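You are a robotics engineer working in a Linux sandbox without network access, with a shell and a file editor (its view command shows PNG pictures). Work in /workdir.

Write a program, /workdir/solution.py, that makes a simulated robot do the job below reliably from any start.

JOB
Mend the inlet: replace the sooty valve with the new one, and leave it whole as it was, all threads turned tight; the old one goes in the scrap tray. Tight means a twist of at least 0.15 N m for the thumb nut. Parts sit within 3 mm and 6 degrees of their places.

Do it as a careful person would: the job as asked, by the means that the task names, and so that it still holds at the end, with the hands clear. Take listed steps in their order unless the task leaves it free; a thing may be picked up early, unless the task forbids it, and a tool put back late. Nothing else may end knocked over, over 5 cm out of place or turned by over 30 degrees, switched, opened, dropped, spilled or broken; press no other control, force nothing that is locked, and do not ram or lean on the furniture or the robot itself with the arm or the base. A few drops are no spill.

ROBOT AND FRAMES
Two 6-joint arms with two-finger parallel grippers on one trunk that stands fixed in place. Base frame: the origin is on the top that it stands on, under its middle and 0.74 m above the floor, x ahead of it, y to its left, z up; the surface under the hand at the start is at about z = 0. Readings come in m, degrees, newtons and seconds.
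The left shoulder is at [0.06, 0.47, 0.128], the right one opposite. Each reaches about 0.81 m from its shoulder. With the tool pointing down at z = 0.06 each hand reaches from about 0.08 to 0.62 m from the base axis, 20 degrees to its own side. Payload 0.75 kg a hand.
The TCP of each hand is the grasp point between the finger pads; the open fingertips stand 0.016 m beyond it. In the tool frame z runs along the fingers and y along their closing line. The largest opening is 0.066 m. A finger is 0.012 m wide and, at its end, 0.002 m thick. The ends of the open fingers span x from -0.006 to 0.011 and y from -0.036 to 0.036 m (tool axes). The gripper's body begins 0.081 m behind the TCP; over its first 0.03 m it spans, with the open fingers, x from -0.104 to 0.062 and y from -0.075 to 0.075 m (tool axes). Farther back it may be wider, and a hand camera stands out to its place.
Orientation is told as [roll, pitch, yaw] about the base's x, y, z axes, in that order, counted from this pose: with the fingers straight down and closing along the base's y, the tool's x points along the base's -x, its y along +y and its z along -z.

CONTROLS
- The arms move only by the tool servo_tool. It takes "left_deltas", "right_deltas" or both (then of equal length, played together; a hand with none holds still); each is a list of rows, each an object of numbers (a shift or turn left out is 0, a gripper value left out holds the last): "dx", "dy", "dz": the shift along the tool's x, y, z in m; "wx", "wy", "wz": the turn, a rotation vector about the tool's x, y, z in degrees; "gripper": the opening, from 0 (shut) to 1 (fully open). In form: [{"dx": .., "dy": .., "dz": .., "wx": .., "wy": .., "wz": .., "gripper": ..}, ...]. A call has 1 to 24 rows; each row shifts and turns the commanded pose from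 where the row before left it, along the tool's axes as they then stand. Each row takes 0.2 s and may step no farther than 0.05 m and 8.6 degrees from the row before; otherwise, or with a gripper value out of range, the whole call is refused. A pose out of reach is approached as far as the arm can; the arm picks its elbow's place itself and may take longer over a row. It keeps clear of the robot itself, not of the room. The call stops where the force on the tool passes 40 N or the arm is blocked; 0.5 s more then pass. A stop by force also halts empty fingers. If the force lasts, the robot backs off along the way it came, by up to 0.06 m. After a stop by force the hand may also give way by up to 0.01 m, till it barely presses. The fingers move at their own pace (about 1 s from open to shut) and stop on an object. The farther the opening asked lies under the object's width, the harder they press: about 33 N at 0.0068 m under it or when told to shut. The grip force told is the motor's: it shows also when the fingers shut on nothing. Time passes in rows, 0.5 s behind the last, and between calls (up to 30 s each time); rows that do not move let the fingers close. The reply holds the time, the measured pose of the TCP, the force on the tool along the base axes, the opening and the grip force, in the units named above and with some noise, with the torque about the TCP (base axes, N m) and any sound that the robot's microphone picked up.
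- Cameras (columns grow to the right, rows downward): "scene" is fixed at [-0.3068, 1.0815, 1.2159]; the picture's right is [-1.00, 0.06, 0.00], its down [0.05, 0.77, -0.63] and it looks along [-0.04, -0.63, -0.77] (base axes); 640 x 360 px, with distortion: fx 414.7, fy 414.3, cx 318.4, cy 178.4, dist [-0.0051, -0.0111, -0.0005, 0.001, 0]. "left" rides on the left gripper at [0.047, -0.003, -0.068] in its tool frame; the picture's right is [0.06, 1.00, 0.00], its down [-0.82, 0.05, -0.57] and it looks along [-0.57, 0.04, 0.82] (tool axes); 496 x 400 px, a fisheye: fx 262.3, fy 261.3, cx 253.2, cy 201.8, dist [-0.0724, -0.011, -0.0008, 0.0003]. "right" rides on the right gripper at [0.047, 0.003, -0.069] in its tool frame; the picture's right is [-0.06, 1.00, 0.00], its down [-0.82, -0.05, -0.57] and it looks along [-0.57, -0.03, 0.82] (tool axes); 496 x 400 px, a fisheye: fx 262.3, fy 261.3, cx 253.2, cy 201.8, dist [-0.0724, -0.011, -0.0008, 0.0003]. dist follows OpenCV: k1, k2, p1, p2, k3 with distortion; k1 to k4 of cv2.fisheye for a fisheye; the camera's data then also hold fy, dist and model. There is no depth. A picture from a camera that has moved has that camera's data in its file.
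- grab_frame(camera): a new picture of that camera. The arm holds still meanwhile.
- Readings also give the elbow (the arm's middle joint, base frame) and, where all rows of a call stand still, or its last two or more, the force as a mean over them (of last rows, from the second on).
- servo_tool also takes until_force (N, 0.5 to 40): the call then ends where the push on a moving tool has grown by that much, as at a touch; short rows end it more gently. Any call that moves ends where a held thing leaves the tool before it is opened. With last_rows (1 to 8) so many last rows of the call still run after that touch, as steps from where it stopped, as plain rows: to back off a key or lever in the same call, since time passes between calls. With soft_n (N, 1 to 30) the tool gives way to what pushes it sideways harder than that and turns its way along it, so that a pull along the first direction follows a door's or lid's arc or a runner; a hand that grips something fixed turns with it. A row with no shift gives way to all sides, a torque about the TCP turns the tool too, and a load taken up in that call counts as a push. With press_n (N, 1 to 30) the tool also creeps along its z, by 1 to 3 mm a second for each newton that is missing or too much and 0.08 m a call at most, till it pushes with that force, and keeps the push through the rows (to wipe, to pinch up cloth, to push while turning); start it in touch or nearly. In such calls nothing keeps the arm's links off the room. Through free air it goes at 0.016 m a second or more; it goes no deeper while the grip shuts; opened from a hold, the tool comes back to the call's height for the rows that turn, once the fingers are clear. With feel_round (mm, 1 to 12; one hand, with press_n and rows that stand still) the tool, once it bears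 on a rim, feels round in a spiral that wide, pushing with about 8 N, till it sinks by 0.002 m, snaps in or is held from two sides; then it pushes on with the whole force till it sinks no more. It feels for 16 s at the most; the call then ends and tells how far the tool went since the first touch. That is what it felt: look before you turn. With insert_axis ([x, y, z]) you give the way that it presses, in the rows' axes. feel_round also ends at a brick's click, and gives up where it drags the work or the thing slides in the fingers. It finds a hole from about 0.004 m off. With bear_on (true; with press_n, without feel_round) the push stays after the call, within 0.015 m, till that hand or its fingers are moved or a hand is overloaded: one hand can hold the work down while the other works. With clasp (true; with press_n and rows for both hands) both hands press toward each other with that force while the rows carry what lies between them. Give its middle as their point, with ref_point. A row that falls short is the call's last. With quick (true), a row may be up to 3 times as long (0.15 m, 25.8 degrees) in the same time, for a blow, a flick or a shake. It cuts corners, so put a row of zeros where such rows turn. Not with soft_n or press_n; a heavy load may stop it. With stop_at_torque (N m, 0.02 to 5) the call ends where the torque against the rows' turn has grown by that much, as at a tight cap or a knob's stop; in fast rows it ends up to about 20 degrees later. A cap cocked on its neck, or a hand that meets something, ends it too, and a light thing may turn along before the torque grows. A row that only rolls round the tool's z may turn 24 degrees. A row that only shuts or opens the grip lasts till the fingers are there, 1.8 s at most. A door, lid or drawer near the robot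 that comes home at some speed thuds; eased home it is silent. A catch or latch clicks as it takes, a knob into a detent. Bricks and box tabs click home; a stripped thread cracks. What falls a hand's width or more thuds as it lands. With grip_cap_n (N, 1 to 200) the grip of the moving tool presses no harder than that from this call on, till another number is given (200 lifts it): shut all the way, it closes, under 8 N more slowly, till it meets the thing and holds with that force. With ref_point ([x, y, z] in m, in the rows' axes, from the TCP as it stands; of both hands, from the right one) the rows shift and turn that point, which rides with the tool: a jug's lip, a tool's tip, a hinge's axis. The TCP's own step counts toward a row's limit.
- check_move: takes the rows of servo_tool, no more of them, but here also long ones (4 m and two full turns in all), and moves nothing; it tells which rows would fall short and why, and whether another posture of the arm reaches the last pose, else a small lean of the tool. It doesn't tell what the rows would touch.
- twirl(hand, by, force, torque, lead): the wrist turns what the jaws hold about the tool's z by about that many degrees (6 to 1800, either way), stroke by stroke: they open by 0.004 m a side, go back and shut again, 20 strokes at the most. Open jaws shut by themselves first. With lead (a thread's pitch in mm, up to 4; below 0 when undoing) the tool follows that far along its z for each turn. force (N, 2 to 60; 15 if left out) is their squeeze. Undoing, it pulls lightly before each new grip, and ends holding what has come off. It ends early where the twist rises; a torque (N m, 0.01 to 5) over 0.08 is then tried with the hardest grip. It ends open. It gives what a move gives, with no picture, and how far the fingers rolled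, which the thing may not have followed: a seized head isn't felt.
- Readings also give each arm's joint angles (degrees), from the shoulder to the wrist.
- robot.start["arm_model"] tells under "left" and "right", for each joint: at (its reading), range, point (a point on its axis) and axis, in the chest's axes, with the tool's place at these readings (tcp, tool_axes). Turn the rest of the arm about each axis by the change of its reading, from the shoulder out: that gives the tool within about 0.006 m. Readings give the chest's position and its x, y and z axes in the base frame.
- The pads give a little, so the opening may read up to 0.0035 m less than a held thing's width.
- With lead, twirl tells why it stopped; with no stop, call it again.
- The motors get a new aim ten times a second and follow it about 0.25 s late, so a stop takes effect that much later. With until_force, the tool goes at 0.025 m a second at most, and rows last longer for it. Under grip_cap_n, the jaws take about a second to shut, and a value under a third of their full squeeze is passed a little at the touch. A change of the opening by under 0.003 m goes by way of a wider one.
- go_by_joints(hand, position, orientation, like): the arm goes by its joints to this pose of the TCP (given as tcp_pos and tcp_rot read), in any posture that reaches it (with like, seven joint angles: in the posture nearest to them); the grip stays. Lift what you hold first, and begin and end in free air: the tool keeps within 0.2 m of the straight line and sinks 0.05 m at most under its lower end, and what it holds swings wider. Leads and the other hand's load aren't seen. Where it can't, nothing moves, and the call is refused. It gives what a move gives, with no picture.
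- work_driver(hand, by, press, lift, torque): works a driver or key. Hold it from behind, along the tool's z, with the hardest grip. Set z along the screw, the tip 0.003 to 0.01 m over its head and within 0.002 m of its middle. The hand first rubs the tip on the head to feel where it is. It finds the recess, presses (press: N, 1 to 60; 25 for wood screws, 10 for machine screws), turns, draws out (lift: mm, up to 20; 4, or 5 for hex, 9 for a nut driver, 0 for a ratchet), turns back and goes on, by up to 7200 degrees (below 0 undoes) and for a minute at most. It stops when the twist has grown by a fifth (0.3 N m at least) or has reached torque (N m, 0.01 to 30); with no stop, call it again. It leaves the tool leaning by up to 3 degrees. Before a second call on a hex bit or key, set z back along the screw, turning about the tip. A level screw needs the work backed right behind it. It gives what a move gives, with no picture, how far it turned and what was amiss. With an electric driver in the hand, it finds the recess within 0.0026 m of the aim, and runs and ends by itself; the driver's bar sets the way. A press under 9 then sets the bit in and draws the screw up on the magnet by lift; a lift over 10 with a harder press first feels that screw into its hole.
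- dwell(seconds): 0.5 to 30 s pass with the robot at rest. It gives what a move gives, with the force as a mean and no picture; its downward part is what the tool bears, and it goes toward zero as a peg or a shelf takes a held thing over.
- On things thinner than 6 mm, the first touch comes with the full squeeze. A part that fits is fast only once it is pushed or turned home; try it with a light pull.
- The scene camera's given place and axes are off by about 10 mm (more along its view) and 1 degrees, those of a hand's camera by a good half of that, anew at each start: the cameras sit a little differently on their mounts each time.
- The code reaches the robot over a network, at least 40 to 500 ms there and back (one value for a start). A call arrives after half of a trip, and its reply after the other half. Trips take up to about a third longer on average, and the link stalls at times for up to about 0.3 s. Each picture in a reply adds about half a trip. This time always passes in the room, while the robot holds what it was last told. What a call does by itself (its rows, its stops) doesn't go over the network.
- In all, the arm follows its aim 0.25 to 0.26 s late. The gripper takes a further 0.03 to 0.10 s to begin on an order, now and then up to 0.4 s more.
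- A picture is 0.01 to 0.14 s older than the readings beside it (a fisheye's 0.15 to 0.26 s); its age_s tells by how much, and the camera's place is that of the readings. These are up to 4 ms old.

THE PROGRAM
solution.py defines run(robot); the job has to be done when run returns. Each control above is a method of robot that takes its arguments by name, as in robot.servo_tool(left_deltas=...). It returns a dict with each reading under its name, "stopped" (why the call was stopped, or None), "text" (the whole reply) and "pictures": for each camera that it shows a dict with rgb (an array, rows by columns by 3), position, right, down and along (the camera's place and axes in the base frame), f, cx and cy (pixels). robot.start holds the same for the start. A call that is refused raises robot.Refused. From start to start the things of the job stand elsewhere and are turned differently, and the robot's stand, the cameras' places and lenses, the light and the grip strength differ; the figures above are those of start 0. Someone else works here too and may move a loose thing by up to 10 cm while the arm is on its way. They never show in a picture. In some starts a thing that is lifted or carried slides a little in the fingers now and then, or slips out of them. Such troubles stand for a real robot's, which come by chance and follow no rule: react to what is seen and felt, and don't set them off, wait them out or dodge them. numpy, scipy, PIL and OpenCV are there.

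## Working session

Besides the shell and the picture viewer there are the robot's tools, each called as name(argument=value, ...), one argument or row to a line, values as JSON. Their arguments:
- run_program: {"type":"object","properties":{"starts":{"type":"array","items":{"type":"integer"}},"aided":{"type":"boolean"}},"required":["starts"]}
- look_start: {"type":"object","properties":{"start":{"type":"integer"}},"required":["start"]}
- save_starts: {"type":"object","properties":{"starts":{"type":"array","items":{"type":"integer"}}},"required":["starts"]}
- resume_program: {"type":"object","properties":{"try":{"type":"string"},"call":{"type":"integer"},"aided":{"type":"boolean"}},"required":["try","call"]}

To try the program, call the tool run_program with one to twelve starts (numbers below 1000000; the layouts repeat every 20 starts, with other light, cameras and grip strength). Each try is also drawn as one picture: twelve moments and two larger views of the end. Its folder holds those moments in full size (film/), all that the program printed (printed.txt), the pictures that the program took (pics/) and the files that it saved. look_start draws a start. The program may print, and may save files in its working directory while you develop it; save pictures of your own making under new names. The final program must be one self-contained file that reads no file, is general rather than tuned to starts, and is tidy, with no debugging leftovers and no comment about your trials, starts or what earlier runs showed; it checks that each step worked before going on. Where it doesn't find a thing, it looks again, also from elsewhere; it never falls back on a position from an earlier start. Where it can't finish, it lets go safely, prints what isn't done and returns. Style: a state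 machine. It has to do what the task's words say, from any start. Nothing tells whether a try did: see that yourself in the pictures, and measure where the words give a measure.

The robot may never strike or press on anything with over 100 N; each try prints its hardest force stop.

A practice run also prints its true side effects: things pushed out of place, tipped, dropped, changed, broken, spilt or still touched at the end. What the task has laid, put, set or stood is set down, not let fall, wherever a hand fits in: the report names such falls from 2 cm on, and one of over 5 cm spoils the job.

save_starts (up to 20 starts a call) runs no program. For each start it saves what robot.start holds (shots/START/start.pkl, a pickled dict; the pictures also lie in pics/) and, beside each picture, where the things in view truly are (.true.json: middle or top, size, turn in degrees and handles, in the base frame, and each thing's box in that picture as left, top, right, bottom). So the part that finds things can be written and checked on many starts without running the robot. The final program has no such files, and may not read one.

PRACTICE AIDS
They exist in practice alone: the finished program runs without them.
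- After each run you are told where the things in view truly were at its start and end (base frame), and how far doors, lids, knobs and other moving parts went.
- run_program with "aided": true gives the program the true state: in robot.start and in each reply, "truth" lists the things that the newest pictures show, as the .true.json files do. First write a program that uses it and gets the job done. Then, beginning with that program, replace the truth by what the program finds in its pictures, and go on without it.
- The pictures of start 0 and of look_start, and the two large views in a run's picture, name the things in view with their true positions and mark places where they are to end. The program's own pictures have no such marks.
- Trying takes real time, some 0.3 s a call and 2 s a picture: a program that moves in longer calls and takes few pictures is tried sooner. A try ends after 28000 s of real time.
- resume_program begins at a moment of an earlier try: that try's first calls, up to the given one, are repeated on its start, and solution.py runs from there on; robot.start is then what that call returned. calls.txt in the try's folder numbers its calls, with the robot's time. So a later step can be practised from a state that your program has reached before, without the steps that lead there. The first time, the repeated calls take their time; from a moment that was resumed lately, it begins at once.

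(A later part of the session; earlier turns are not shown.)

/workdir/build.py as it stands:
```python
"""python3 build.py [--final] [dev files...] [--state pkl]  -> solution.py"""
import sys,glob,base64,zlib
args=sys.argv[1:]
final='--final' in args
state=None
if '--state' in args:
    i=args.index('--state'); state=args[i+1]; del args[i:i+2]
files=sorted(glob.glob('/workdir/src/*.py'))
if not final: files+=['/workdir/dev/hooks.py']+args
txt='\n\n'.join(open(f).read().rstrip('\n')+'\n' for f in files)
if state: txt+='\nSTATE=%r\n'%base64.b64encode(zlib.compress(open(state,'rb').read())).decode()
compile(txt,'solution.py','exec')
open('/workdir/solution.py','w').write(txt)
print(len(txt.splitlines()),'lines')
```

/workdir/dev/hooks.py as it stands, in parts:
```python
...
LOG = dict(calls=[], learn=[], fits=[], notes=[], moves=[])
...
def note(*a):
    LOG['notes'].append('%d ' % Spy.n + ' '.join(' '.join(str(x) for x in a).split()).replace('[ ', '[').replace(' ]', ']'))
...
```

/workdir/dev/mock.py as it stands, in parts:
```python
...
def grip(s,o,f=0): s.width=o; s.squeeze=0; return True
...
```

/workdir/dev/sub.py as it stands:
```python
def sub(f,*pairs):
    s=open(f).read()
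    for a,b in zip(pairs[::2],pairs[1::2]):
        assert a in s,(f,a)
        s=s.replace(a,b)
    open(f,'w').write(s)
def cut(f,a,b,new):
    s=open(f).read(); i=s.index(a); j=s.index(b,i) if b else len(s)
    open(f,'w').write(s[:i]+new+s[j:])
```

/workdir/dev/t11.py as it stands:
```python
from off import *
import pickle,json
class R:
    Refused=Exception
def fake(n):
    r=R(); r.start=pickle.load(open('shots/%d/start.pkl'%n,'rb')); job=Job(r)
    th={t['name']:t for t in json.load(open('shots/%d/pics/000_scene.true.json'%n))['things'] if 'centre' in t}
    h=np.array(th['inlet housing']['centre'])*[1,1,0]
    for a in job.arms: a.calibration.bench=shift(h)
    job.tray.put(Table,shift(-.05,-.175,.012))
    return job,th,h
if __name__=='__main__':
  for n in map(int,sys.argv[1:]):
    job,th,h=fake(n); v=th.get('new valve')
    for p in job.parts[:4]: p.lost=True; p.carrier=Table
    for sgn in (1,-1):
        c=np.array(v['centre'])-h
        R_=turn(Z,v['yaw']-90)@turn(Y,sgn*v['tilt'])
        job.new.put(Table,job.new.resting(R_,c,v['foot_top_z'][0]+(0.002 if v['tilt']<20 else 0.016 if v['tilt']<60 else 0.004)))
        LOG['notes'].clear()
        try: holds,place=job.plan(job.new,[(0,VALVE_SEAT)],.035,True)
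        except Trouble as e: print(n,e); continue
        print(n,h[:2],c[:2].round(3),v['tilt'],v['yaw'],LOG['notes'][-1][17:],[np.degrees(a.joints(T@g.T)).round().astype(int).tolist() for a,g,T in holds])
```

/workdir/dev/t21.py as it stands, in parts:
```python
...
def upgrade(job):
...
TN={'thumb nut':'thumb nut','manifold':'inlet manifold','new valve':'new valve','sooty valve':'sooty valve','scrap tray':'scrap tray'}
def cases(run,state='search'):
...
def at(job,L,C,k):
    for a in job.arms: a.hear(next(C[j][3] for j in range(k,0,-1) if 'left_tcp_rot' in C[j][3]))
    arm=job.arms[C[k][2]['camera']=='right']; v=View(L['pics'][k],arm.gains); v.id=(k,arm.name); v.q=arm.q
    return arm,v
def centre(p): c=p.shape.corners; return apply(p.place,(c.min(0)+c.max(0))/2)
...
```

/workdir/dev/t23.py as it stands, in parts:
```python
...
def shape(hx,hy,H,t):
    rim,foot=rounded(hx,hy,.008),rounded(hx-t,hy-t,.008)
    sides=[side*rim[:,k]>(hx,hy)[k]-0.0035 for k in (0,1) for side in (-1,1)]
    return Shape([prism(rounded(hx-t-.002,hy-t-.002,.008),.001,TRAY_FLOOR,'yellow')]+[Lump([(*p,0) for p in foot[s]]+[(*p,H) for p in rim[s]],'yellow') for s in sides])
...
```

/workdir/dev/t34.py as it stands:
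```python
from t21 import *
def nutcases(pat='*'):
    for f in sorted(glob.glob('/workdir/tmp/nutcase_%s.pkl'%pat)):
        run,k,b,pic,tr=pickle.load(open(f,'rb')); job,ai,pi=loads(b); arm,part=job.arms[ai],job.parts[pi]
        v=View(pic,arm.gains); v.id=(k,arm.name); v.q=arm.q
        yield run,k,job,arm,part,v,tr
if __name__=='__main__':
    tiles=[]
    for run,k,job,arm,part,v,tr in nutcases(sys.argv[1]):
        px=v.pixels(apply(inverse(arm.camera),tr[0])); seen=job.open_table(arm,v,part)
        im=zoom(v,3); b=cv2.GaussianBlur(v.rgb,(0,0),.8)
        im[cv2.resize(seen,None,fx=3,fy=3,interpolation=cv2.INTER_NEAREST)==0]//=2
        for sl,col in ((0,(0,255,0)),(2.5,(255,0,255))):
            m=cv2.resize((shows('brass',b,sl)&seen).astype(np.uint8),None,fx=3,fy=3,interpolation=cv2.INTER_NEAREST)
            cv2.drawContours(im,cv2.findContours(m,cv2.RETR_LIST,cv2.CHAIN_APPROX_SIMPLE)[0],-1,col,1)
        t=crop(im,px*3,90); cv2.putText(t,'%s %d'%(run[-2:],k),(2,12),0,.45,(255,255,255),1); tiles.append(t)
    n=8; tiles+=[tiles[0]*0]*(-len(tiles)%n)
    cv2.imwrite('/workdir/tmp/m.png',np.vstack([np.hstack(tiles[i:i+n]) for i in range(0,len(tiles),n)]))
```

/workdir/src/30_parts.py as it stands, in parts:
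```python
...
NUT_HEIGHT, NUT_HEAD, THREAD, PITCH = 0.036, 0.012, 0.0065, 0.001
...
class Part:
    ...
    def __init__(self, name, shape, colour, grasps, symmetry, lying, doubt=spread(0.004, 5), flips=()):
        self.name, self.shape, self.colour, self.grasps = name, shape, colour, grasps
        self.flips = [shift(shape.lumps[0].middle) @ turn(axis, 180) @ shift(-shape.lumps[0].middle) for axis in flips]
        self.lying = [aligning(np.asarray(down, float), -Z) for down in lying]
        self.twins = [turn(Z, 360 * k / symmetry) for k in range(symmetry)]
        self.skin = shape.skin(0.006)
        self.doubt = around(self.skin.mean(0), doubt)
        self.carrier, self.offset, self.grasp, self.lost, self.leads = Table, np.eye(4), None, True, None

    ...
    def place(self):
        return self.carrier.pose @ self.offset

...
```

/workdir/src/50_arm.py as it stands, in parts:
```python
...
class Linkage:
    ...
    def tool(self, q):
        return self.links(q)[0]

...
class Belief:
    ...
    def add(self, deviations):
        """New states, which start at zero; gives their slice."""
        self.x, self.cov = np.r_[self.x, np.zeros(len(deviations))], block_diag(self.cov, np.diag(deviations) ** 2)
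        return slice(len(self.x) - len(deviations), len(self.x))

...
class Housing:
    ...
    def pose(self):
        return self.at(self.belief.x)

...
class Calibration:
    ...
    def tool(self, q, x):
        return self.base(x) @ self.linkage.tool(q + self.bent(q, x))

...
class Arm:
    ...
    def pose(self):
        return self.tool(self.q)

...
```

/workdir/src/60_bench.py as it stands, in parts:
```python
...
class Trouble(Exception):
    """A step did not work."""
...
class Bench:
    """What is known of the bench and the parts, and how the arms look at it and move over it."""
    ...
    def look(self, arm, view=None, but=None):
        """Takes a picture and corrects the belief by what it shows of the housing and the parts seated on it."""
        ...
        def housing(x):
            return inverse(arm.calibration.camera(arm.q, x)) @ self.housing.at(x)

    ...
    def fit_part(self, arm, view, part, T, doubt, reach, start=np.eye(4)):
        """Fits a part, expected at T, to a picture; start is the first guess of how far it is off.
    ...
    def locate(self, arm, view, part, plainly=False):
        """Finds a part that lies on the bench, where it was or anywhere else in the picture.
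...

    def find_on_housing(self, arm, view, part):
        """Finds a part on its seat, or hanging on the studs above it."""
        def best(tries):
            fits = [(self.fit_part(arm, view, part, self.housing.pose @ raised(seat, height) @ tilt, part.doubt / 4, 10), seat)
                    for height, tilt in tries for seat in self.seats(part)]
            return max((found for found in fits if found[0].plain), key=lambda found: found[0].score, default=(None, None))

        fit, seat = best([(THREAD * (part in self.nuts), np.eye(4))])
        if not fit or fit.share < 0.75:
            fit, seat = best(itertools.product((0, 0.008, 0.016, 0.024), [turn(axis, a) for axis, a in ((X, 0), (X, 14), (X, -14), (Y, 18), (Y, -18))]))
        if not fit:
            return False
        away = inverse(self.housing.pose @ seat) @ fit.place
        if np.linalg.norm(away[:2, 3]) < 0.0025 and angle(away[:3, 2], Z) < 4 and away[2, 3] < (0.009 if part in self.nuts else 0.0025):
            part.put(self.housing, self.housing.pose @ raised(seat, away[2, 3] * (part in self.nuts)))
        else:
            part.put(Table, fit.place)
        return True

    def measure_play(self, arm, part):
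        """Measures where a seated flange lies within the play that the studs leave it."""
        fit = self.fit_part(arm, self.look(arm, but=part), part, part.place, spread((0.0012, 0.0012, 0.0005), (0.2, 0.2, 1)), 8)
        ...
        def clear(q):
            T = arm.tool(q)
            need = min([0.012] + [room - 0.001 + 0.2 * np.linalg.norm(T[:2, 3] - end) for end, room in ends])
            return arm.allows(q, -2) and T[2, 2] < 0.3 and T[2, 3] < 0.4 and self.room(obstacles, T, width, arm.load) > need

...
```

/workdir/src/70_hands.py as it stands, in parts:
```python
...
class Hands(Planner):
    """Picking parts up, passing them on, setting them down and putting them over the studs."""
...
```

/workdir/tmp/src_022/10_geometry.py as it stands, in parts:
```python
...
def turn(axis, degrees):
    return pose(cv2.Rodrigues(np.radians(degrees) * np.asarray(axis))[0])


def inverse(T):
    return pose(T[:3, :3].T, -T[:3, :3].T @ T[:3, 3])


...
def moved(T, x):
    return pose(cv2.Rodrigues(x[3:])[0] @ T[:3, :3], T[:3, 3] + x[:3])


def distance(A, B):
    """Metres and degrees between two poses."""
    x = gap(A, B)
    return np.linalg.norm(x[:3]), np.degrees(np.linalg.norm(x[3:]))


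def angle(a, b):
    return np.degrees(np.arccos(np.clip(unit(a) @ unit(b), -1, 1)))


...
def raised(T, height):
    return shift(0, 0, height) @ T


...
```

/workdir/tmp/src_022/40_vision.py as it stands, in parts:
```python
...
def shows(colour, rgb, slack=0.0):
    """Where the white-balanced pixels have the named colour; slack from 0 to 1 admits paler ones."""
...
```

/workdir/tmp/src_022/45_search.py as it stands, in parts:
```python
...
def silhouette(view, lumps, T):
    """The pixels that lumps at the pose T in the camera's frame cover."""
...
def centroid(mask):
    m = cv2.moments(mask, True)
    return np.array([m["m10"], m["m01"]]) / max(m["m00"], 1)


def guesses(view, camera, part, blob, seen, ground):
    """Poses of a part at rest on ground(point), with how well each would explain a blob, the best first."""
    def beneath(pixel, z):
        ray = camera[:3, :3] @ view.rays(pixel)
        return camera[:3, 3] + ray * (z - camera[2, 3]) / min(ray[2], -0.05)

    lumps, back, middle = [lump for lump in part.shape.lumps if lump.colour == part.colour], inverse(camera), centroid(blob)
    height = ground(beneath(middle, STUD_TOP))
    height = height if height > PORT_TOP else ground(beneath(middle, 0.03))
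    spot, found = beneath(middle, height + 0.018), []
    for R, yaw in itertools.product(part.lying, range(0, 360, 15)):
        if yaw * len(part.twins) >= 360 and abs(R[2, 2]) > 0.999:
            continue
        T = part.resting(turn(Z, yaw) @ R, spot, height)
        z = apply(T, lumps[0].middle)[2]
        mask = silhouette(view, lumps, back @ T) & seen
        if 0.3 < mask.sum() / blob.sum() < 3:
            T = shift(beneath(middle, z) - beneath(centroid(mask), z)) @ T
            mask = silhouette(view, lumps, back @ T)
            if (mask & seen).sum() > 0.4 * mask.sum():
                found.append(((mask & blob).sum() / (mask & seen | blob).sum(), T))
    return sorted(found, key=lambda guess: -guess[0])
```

View /workdir/tmp/m.png

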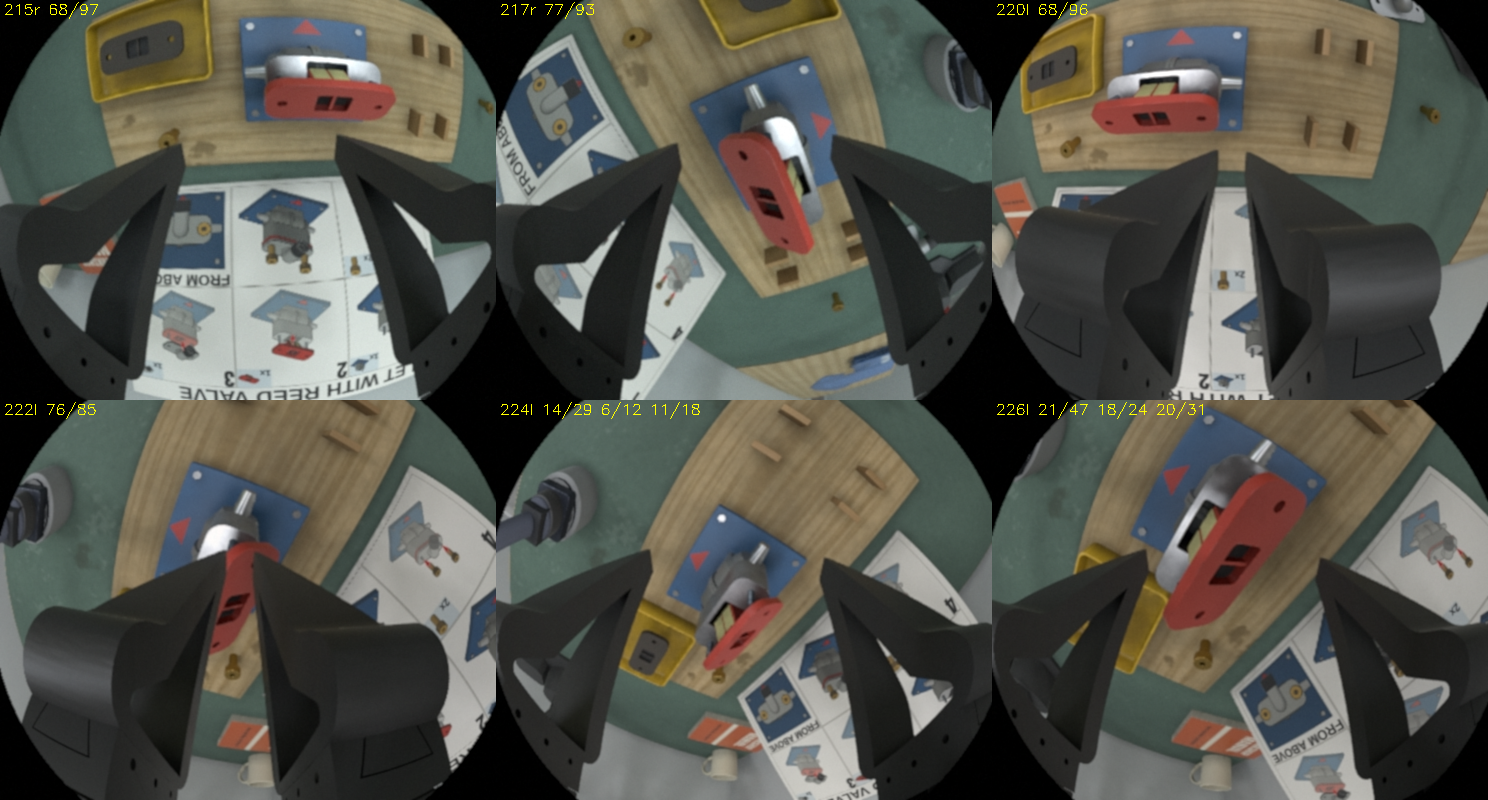

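```bash
cd /workdir; PYTHONPATH=dev python3 - <<'EOF'
from sub import *
sub('src/45_search.py','''def guesses(''','''def likeliest(view, part, poses, n):
    """Those n poses, given in the camera's frame, in which a part would best cover the pixels of its colour."""
    votes = np.where(shows(part.colour, view.rgb, 0.5), 1, -1).astype(np.float32)
    scores = np.array([cv2.sumElems(votes * silhouette(view, part.coloured, T))[0] for T in poses])
    return [poses[k] for k in np.argsort(-scores)[:n] if scores[k] > 200]


def guesses(''',
'''    lumps, back, middle = [lump for lump in part.shape.lumps if lump.colour == part.colour], inverse(camera), centroid(blob)''',
'''    lumps, back, middle = part.coloured, inverse(camera), centroid(blob)''')
sub('src/30_parts.py','''        self.flips = [''','''        self.coloured = [lump for lump in shape.lumps if lump.colour == colour]
        self.flips = [''')
cut('src/60_bench.py','    def find_on_housing','        away = inverse','''    def find_on_housing(self, arm, view, part):
        """Finds a part on its seat, or hanging on the studs above it, or leaning on them."""
        def starts():
            yield [raised(seat, THREAD * (part in self.nuts)) for seat in seats], part.doubt / 4
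            tilts = [turn(axis, a) for axis, a in ((X, 0), (X, 14), (X, -14), (Y, 18), (Y, -18))]
            yield [raised(seat, height) @ tilt for seat in seats for height in (0, 0.008, 0.016, 0.024) for tilt in tilts], part.doubt / 4
            back = inverse(arm.camera) @ self.housing.pose
            strays = self.chance.normal(size=(2000, 6)) * (0.012, 0.008, 0.007, 0.15, 0.6, 0.25)
            poses = likeliest(view, part, [back @ moved(raised(seat, 0.016), x) for seat in seats for x in strays], 16)
            yield [inverse(back) @ T for T in poses], part.doubt * 4

        seats, fits = self.seats(part), []
        for poses, doubt in starts():
            fits += [self.fit_part(arm, view, part, self.housing.pose @ T, doubt, 10) for T in poses]
            fit = max((found for found in fits if found.plain), key=lambda found: found.score, default=None)
            if fit and fit.share >= 0.75:
                break
        if not fit:
            return False
        seat = min(seats, key=lambda seat: distance(self.housing.pose @ seat, fit.place)[0])
''')
EOF
cd dev; cat > t37.py <<'EOF'
from t21 import *
for run in sys.argv[1:]:
    out=[]
    for i,(n,k,job,L,C,h) in enumerate(cases(run)):
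        part=next(p for p in job.parts if p.lost)
        if not job.seats(part) or n<60: continue
        arm,v=at(job,L,C,k); job.look(arm,v); t0=time.process_time(); m=len(LOG['fits'])
        tr=[(np.array(t['centre'])-h,t['tilt']) for t in C[k][3]['truth'] if t['name']==TN[part.name] and 'centre' in t]
        if part in job.nuts: tr=[t for t in tr if all(np.linalg.norm(t[0]-centre(o))>.02 for o in job.nuts if o is not part)]
        ok=job.find_on_housing(arm,v,part); F=max(LOG['fits'][m:],key=lambda f:f['score'])
        on=tr and tr[0][0][2]>.09
        out.append('%d%s%s:%s %d/%d %.0fs'%(k,part.name[:2],'+' if on else '-',('%.0f/%.0f'%(np.linalg.norm(centre(part)-tr[0][0])*1000,angle(part.place[:3,2],Z)-tr[0][1]) if tr else 'FALSE') if ok else 'no',F['good'],F['sought'],time.process_time()-t0))
        for x in LOG.values(): x.clear()
        if len(out)>9: break
    print(run,' | '.join(out),flush=True)
EOF
python3 t37.py 023_start58
```

```text
023_start58 161ma-:no 9/30 8s | 163ma-:no 5/24 8s | 224ne+:2/-0 40/44 5s | 226ne+:1/1 139/147 6s | 248ne+:3/0 66/76 6s | 252ne+:no 32/43 6s | 255ne+:no 31/69 4s | 258ne+:no 35/38 5s | 261ne+:no 35/37 5s | 265ne+:no 14/34 5s
```

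```bash
cd /workdir/dev; ls ../runs/02[123]*/notes.txt | while read f; do grep -q "DROP" $f && echo $f | cut -d/ -f3; done > ../tmp/dropruns.txt; wc -l < ../tmp/dropruns.txt; time (cat ../tmp/dropruns.txt | OMP_NUM_THREADS=1 timeout 570 xargs -P2 -n1 python3 t37.py 2>&1 | sed 's/ | /|/g; s/ [0-9]*s|/|/g' | cut -c1-230)
```

```text
30
021_start13 420th-:no 2/13|422th-:no 0/0 3s
021_start14 155th-:no 0/0|157th-:no 0/0|187ma-:no 21/48|216so+:2/-1 43/53|266ne-:no 0/78 4s
021_start15 84th-:no 5/45|87th-:no 9/24|90th-:no 0/3|92th-:no 16/38|94th-:no 0/55|96th-:no 0/55|99th-:no 0/0|101th-:no 0/0|104th-:no 0/24|106th-:no 5/28 4s
021_start17 210ne-:no 1/61 4s
021_start16 83th-:no 0/25|85th-:no 0/0|320th-:no 3/17|323th-:no 0/0|325th-:no 1/20|327th-:no 4/19|329th-:no 4/35|331th-:no 0/0|333th-:no 3/42|336th-:no 0/0 6s
021_start18 166ma-:no 9/53|236ne-:no 0/88|302ma-:no 8/18|321ma-:no 4/18 7s
021_start19 164ma-:no 17/29 7s
021_start22 163th-:no 2/7|165th-:no 0/0|213so-:no 1/39|284ne-:no 1/53 3s
021_start23 195so-:no 12/30|246ne-:no 0/33 3s
021_start20 81th-:no 1/26|83th-:no 0/0|266ma-:no 3/48|268ma-:no 5/61|271ma-:no 0/0|276ma-:no 0/0|278ma-:no 0/0|283ma-:no 0/0|286ma-:no 0/0|291ma-:no 0/0 3s
021_start30 190so-:no 5/33|331ne-:no 0/27 4s
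022_start41 221ne-:no 0/58|223ne-:no 4/52|343th-:no 13/29|346th-:no 9/32|348th-:no 0/0 6s
022_start42 196so+:6/3 45/59 3s
021_start26 208ne-:no 0/51|265ma-:no 0/5|319th-:no 3/24|322th-:no 0/0|325th-:no 0/0|327th-:no 0/18|330th-:no 2/16|332th-:no 3/26|334th-:no 1/3|336th-:no 0/11 6s
022_start43 143th-:no 6/24|145th-:no 2/15 7s
022_start44 300th-:no 12/26|302th-:no 4/65 7s
022_start46 195so-:no 14/22|197so-:no 6/18 2s
022_start47 
022_start48 185ma+:2/0 49/68 9s
022_start51 160ma-:no 27/64|164ma-:no 3/9 8s
023_start53 227ne-:no 0/48|310ma-:no 1/26|312ma-:no 0/0 4s
023_start54 228ne+:1/1 67/74|231ne+:3/-0 79/104|234ne+:1/0 68/80|237ne+:3/-0 39/42|240ne+:1/-0 53/62|243ne+:no 28/32|246ne+:1/-0 47/54|249ne+:no 0/0|251ne+:1/0 78/86|254ne+:2/1 66/92 6s
023_start56 262ma-:no 0/0 7s
023_start55 215ne-:no 0/20|298th-:no 0/0|300th-:no 0/0|343th-:no 11/31|346th-:no 7/29|348th-:no 15/66|351th-:no 2/16|353th-:no 0/0|357th-:no 1/24|361th-:no 0/0 7s
023_start60 
023_start61 267ma-:no 9/31|269ma-:no 8/26|434th-:no 17/40|437th-:no 1/37|439th-:no 6/49 4s
023_start58 161ma-:no 9/30|163ma-:no 5/24|224ne+:2/-0 40/44|226ne+:1/1 139/147|248ne+:3/0 66/76|252ne+:no 32/43|255ne+:no 31/69|258ne+:no 35/38|261ne+:no 35/37|265ne+:no 14/34 6s
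023_start62 199ne-:no 0/41|202ne-:no 0/58|205ne-:no 5/44|250ne-:no 0/38|346th-:no 1/28|348th-:no 0/10|508th-:no 12/34|511th-:no 0/36|513th-:no 0/0 4s
023_start63 154th-:no 2/9|156th-:no 0/0|274ma-:no 4/53|276ma-:no 6/28 9s
real	9m30.027s
user	16m33.116s
sys	0m11.411s
```

```bash
cd /workdir/dev; cat > t38.py <<'EOF'
from t34 import *
out={}
for run,k,job,arm,part,v,tr in nutcases(sys.argv[1]):
    upgrade(job); v.hints=[]; far=arm.pose[2,3]>.2
    ok=job.locate(arm,v,part,plainly=far)
    hs=''.join('+' if np.linalg.norm(p-tr[0])<.03 else '-' for p in v.hints)
    r='%.0f/%.0f'%(1000*np.linalg.norm(centre(part)-tr[0]),angle(part.place[:3,2],Z)-tr[1]) if ok else hs or '.'
    out.setdefault(run,[]).append('%d%s:%s'%(k,'' if far else 'c',r))
    for x in LOG.values(): x.clear()
for r,o in out.items(): print(r[-2:],' '.join(o))
EOF
(OMP_NUM_THREADS=1 python3 t38.py '02[12]*' > ../tmp/a.txt &  OMP_NUM_THREADS=1 python3 t38.py '023*' > ../tmp/b.txt; wait); cat ../tmp/a.txt ../tmp/b.txt
```

```text
13 420:+ 422c:2/7
14 155:+ 157c:1/1
15 104:. 110:. 117:. 123:. 138c:. 149:. 154:. 84:. 92c:. 94:- 99:.
16 320:+ 323:. 325:. 327:. 333:+ 339c:. 344:. 348:. 354:. 356:. 358:. 363:. 369:. 401c:. 83:+ 85c:3/1
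20 81:+ 83c:4/3
22 163:+ 165c:4/-1
26 319:+ 322c:3/-7 325c:2/-1 327:+ 330:+ 334:+ 343c:4/-1 353:. 357c:. 359c:. 365:. 371:+ 375:. 379:+ 381:+ 385:. 388:+ 394:. 396:.
41 343:. 346:+ 348c:1/-1
43 143:+- 145c:3/-1
44 300:+ 302c:5/-3
55 298:+ 300c:2/-6 343:+ 346:+ 348:+ 351:+ 353:+ 357:. 361:+ 363:+ 366:. 370:. 375:. 385:. 401:. 403:+ 406:+ 409:. 413:. 418:. 423:+ 428:. 433:+ 437:. 444:. 449:.
59 151:+ 153c:5/-3
61 434:. 437:+ 439c:1/-0
62 346:+ 348c:1/1 508:. 511:+ 513c:1/-1
63 154:+ 156c:1/1
64 145:+ 147c:2/1
```

```bash
cd /workdir; cat > dev/chaos2.py <<'EOF'
CH = dict(rng=None, due=None, drops=0, dropped=set())
_hold = Hands.hold
def hold(s, arm, part, grasp):
    if CH['rng'] is None: CH['rng'] = np.random.default_rng(int(s.robot.start['pictures']['scene']['rgb'].astype(np.int64).sum()))
    rng, key = CH['rng'], s.parts.index(part)
    CH['due'] = None
    p = (0.25 if part in s.nuts else 0.7) if s.laid else (0.0 if part in s.nuts else 0.22)
    if key not in CH['dropped'] and CH['drops'] < 2 and rng.random() < p:
        CH['due'] = rng.uniform(0.004, 0.035)
    return _hold(s, arm, part, grasp)
Hands.hold = hold
_move = Bench.move
def move(s, arm, path, **k):
    part = arm.load
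    if part and part.carrier is arm and CH['due'] and not k.get('touching') and arm.squeeze > 3:
        seats = [s.housing.pose @ T for T in s.seats(part)] or [s.housing.pose]
        far = [min(np.linalg.norm((arm.tool(q) @ part.offset - T)[:2, 3]) for T in seats) for q in path]
        n = next((i + 1 for i, d in enumerate(far) if (d < CH['due']) == s.laid), 0)
        if n:
            CH['due'] = None; CH['drops'] += 1; CH['dropped'].add(s.parts.index(part))
            _move(s, arm, path[:n], **k)
            note('DROP', part.name, (1000 * part.middle).round())
            arm.grip(arm.width + 0.014); arm.grip(0, 35)
            raise Trouble('dropped the ' + part.name)
    return _move(s, arm, path, **k)
Bench.move = move
EOF
cd dev; (OMP_NUM_THREADS=1 python3 mock.py layouts 0 2 4 6 8 10 12 14 16 18 > ../tmp/a.txt 2>&1 &  OMP_NUM_THREADS=1 python3 mock.py layouts 1 3 5 7 9 11 13 15 17 19 > ../tmp/b.txt 2>&1; wait); cat ../tmp/a.txt ../tmp/b.txt | cut -c1-170; cd ..; python3 build.py dev/chaos2.py
```

```text
0 [-0.26  0.08] 0.42 0.26 0.47 0.39 0.41 0.49 0.41 0.29 | [-165 -160 0] [70 -160 12] [14 -330 0]  32s
2 [-0.21  0.03] 0.40 0.30 0.47 0.36 0.48 0.45 0.43 0.29 | [0 330 0] [70 -160 12] [14 -330 0] [-50 42s
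4 [-0.31 -0.02] 0.37 0.30 0.32 0.39 0.49 0.35 0.40 0.29 | [-210 200 0] [70 -160 12] [-151 80 0] [ 39s
6 [-0.36 -0.02] 0.40 0.34 0.47 0.39 0.42 0.49 0.39 0.33 | [-210 240 0] [-165 -160 0] [14 330 0] [ 24s
8 [-0.31 -0.02] 0.37 0.30 0.48 0.39 0.54 0.46 0.40 0.29 | [-210 200 0] [70 -160 12] [84 330 0] [- 28s
10 [-0.36 -0.02] 0.35 0.34 0.31 0.39 0.56 0.33 0.37 0.33 | [-210 160 0] [-165 -160 0] [-151 -40 0] 41s
12 [-0.31  0.08] 0.38 0.30 0.47 0.39 0.66 0.48 0.37 0.29 | [-165 -120 0] [70 -160 12] [14 -330 0]  40s
14 [-0.31  0.03] 0.41 0.34 0.32 0.39 0.45 0.35 0.43 0.37 | [0 330 0] [-165 -160 0] [84 -160 12] [- 25s
16 [-0.26 -0.02] 0.37 0.30 0.47 0.40 0.62 0.49 0.39 0.29 | [-165 240 0] [70 -160 12] [14 330 0] [- 41s
18 [-0.26 -0.02] 0.41 0.30 0.47 0.40 0.45 0.49 0.43 0.29 | [0 330 0] [70 -160 12] [14 -330 0] [-50 26s
1 [-0.21 -0.02] 0.41 0.26 0.47 0.36 0.50 0.45 0.43 0.29 | [0 330 0] [70 -160 12] [14 -330 0] [-50 44s
3 [-0.31 -0.02] 0.41 0.30 0.48 0.39 0.56 0.49 0.40 0.29 | [70 330 0] [70 -160 12] [14 -330 0] [-5 38s
5 [-0.31  0.03] 0.41 0.34 0.32 0.39 0.43 0.35 0.43 0.37 | [0 330 0] [-165 -160 0] [84 -160 12] [- 26s
7 [-0.21  0.03] 0.33 0.42 0.44 0.36 0.51 0.43 0.36 0.44 | [70 -160 12] [70 -330 0] [-151 280 0] [ 42s
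9 [-0.26 -0.02] 0.41 0.30 0.44 0.40 0.45 0.43 0.43 0.29 | [0 330 0] [70 -160 12] [-151 280 0] [-5 26s
11 [-0.26  0.03] 0.41 0.26 0.47 0.40 0.64 0.49 0.43 0.29 | [0 330 0] [70 -160 12] [14 -330 0] [-50 41s
13 [-0.31 -0.02] 0.41 0.30 0.48 0.39 0.71 0.49 0.43 0.29 | [0 330 0] [70 -160 12] [14 -330 0] [-50 38s
15 [-0.26  0.03] 0.53 0.26 0.47 0.40 0.73 0.49 0.36 0.36 | [-165 -200 0] [70 -160 12] [14 -330 0]  44s
17 [-0.26  0.03] 0.41 0.26 0.47 0.40 0.43 0.49 0.43 0.29 | [0 330 0] [70 -160 12] [14 -330 0] [-50 28s
19 [-0.26 -0.02] 0.41 0.30 0.47 0.40 0.58 0.49 0.40 0.29 | [70 330 0] [70 -160 12] [14 -330 0] [-5 38s
2130 lines
```

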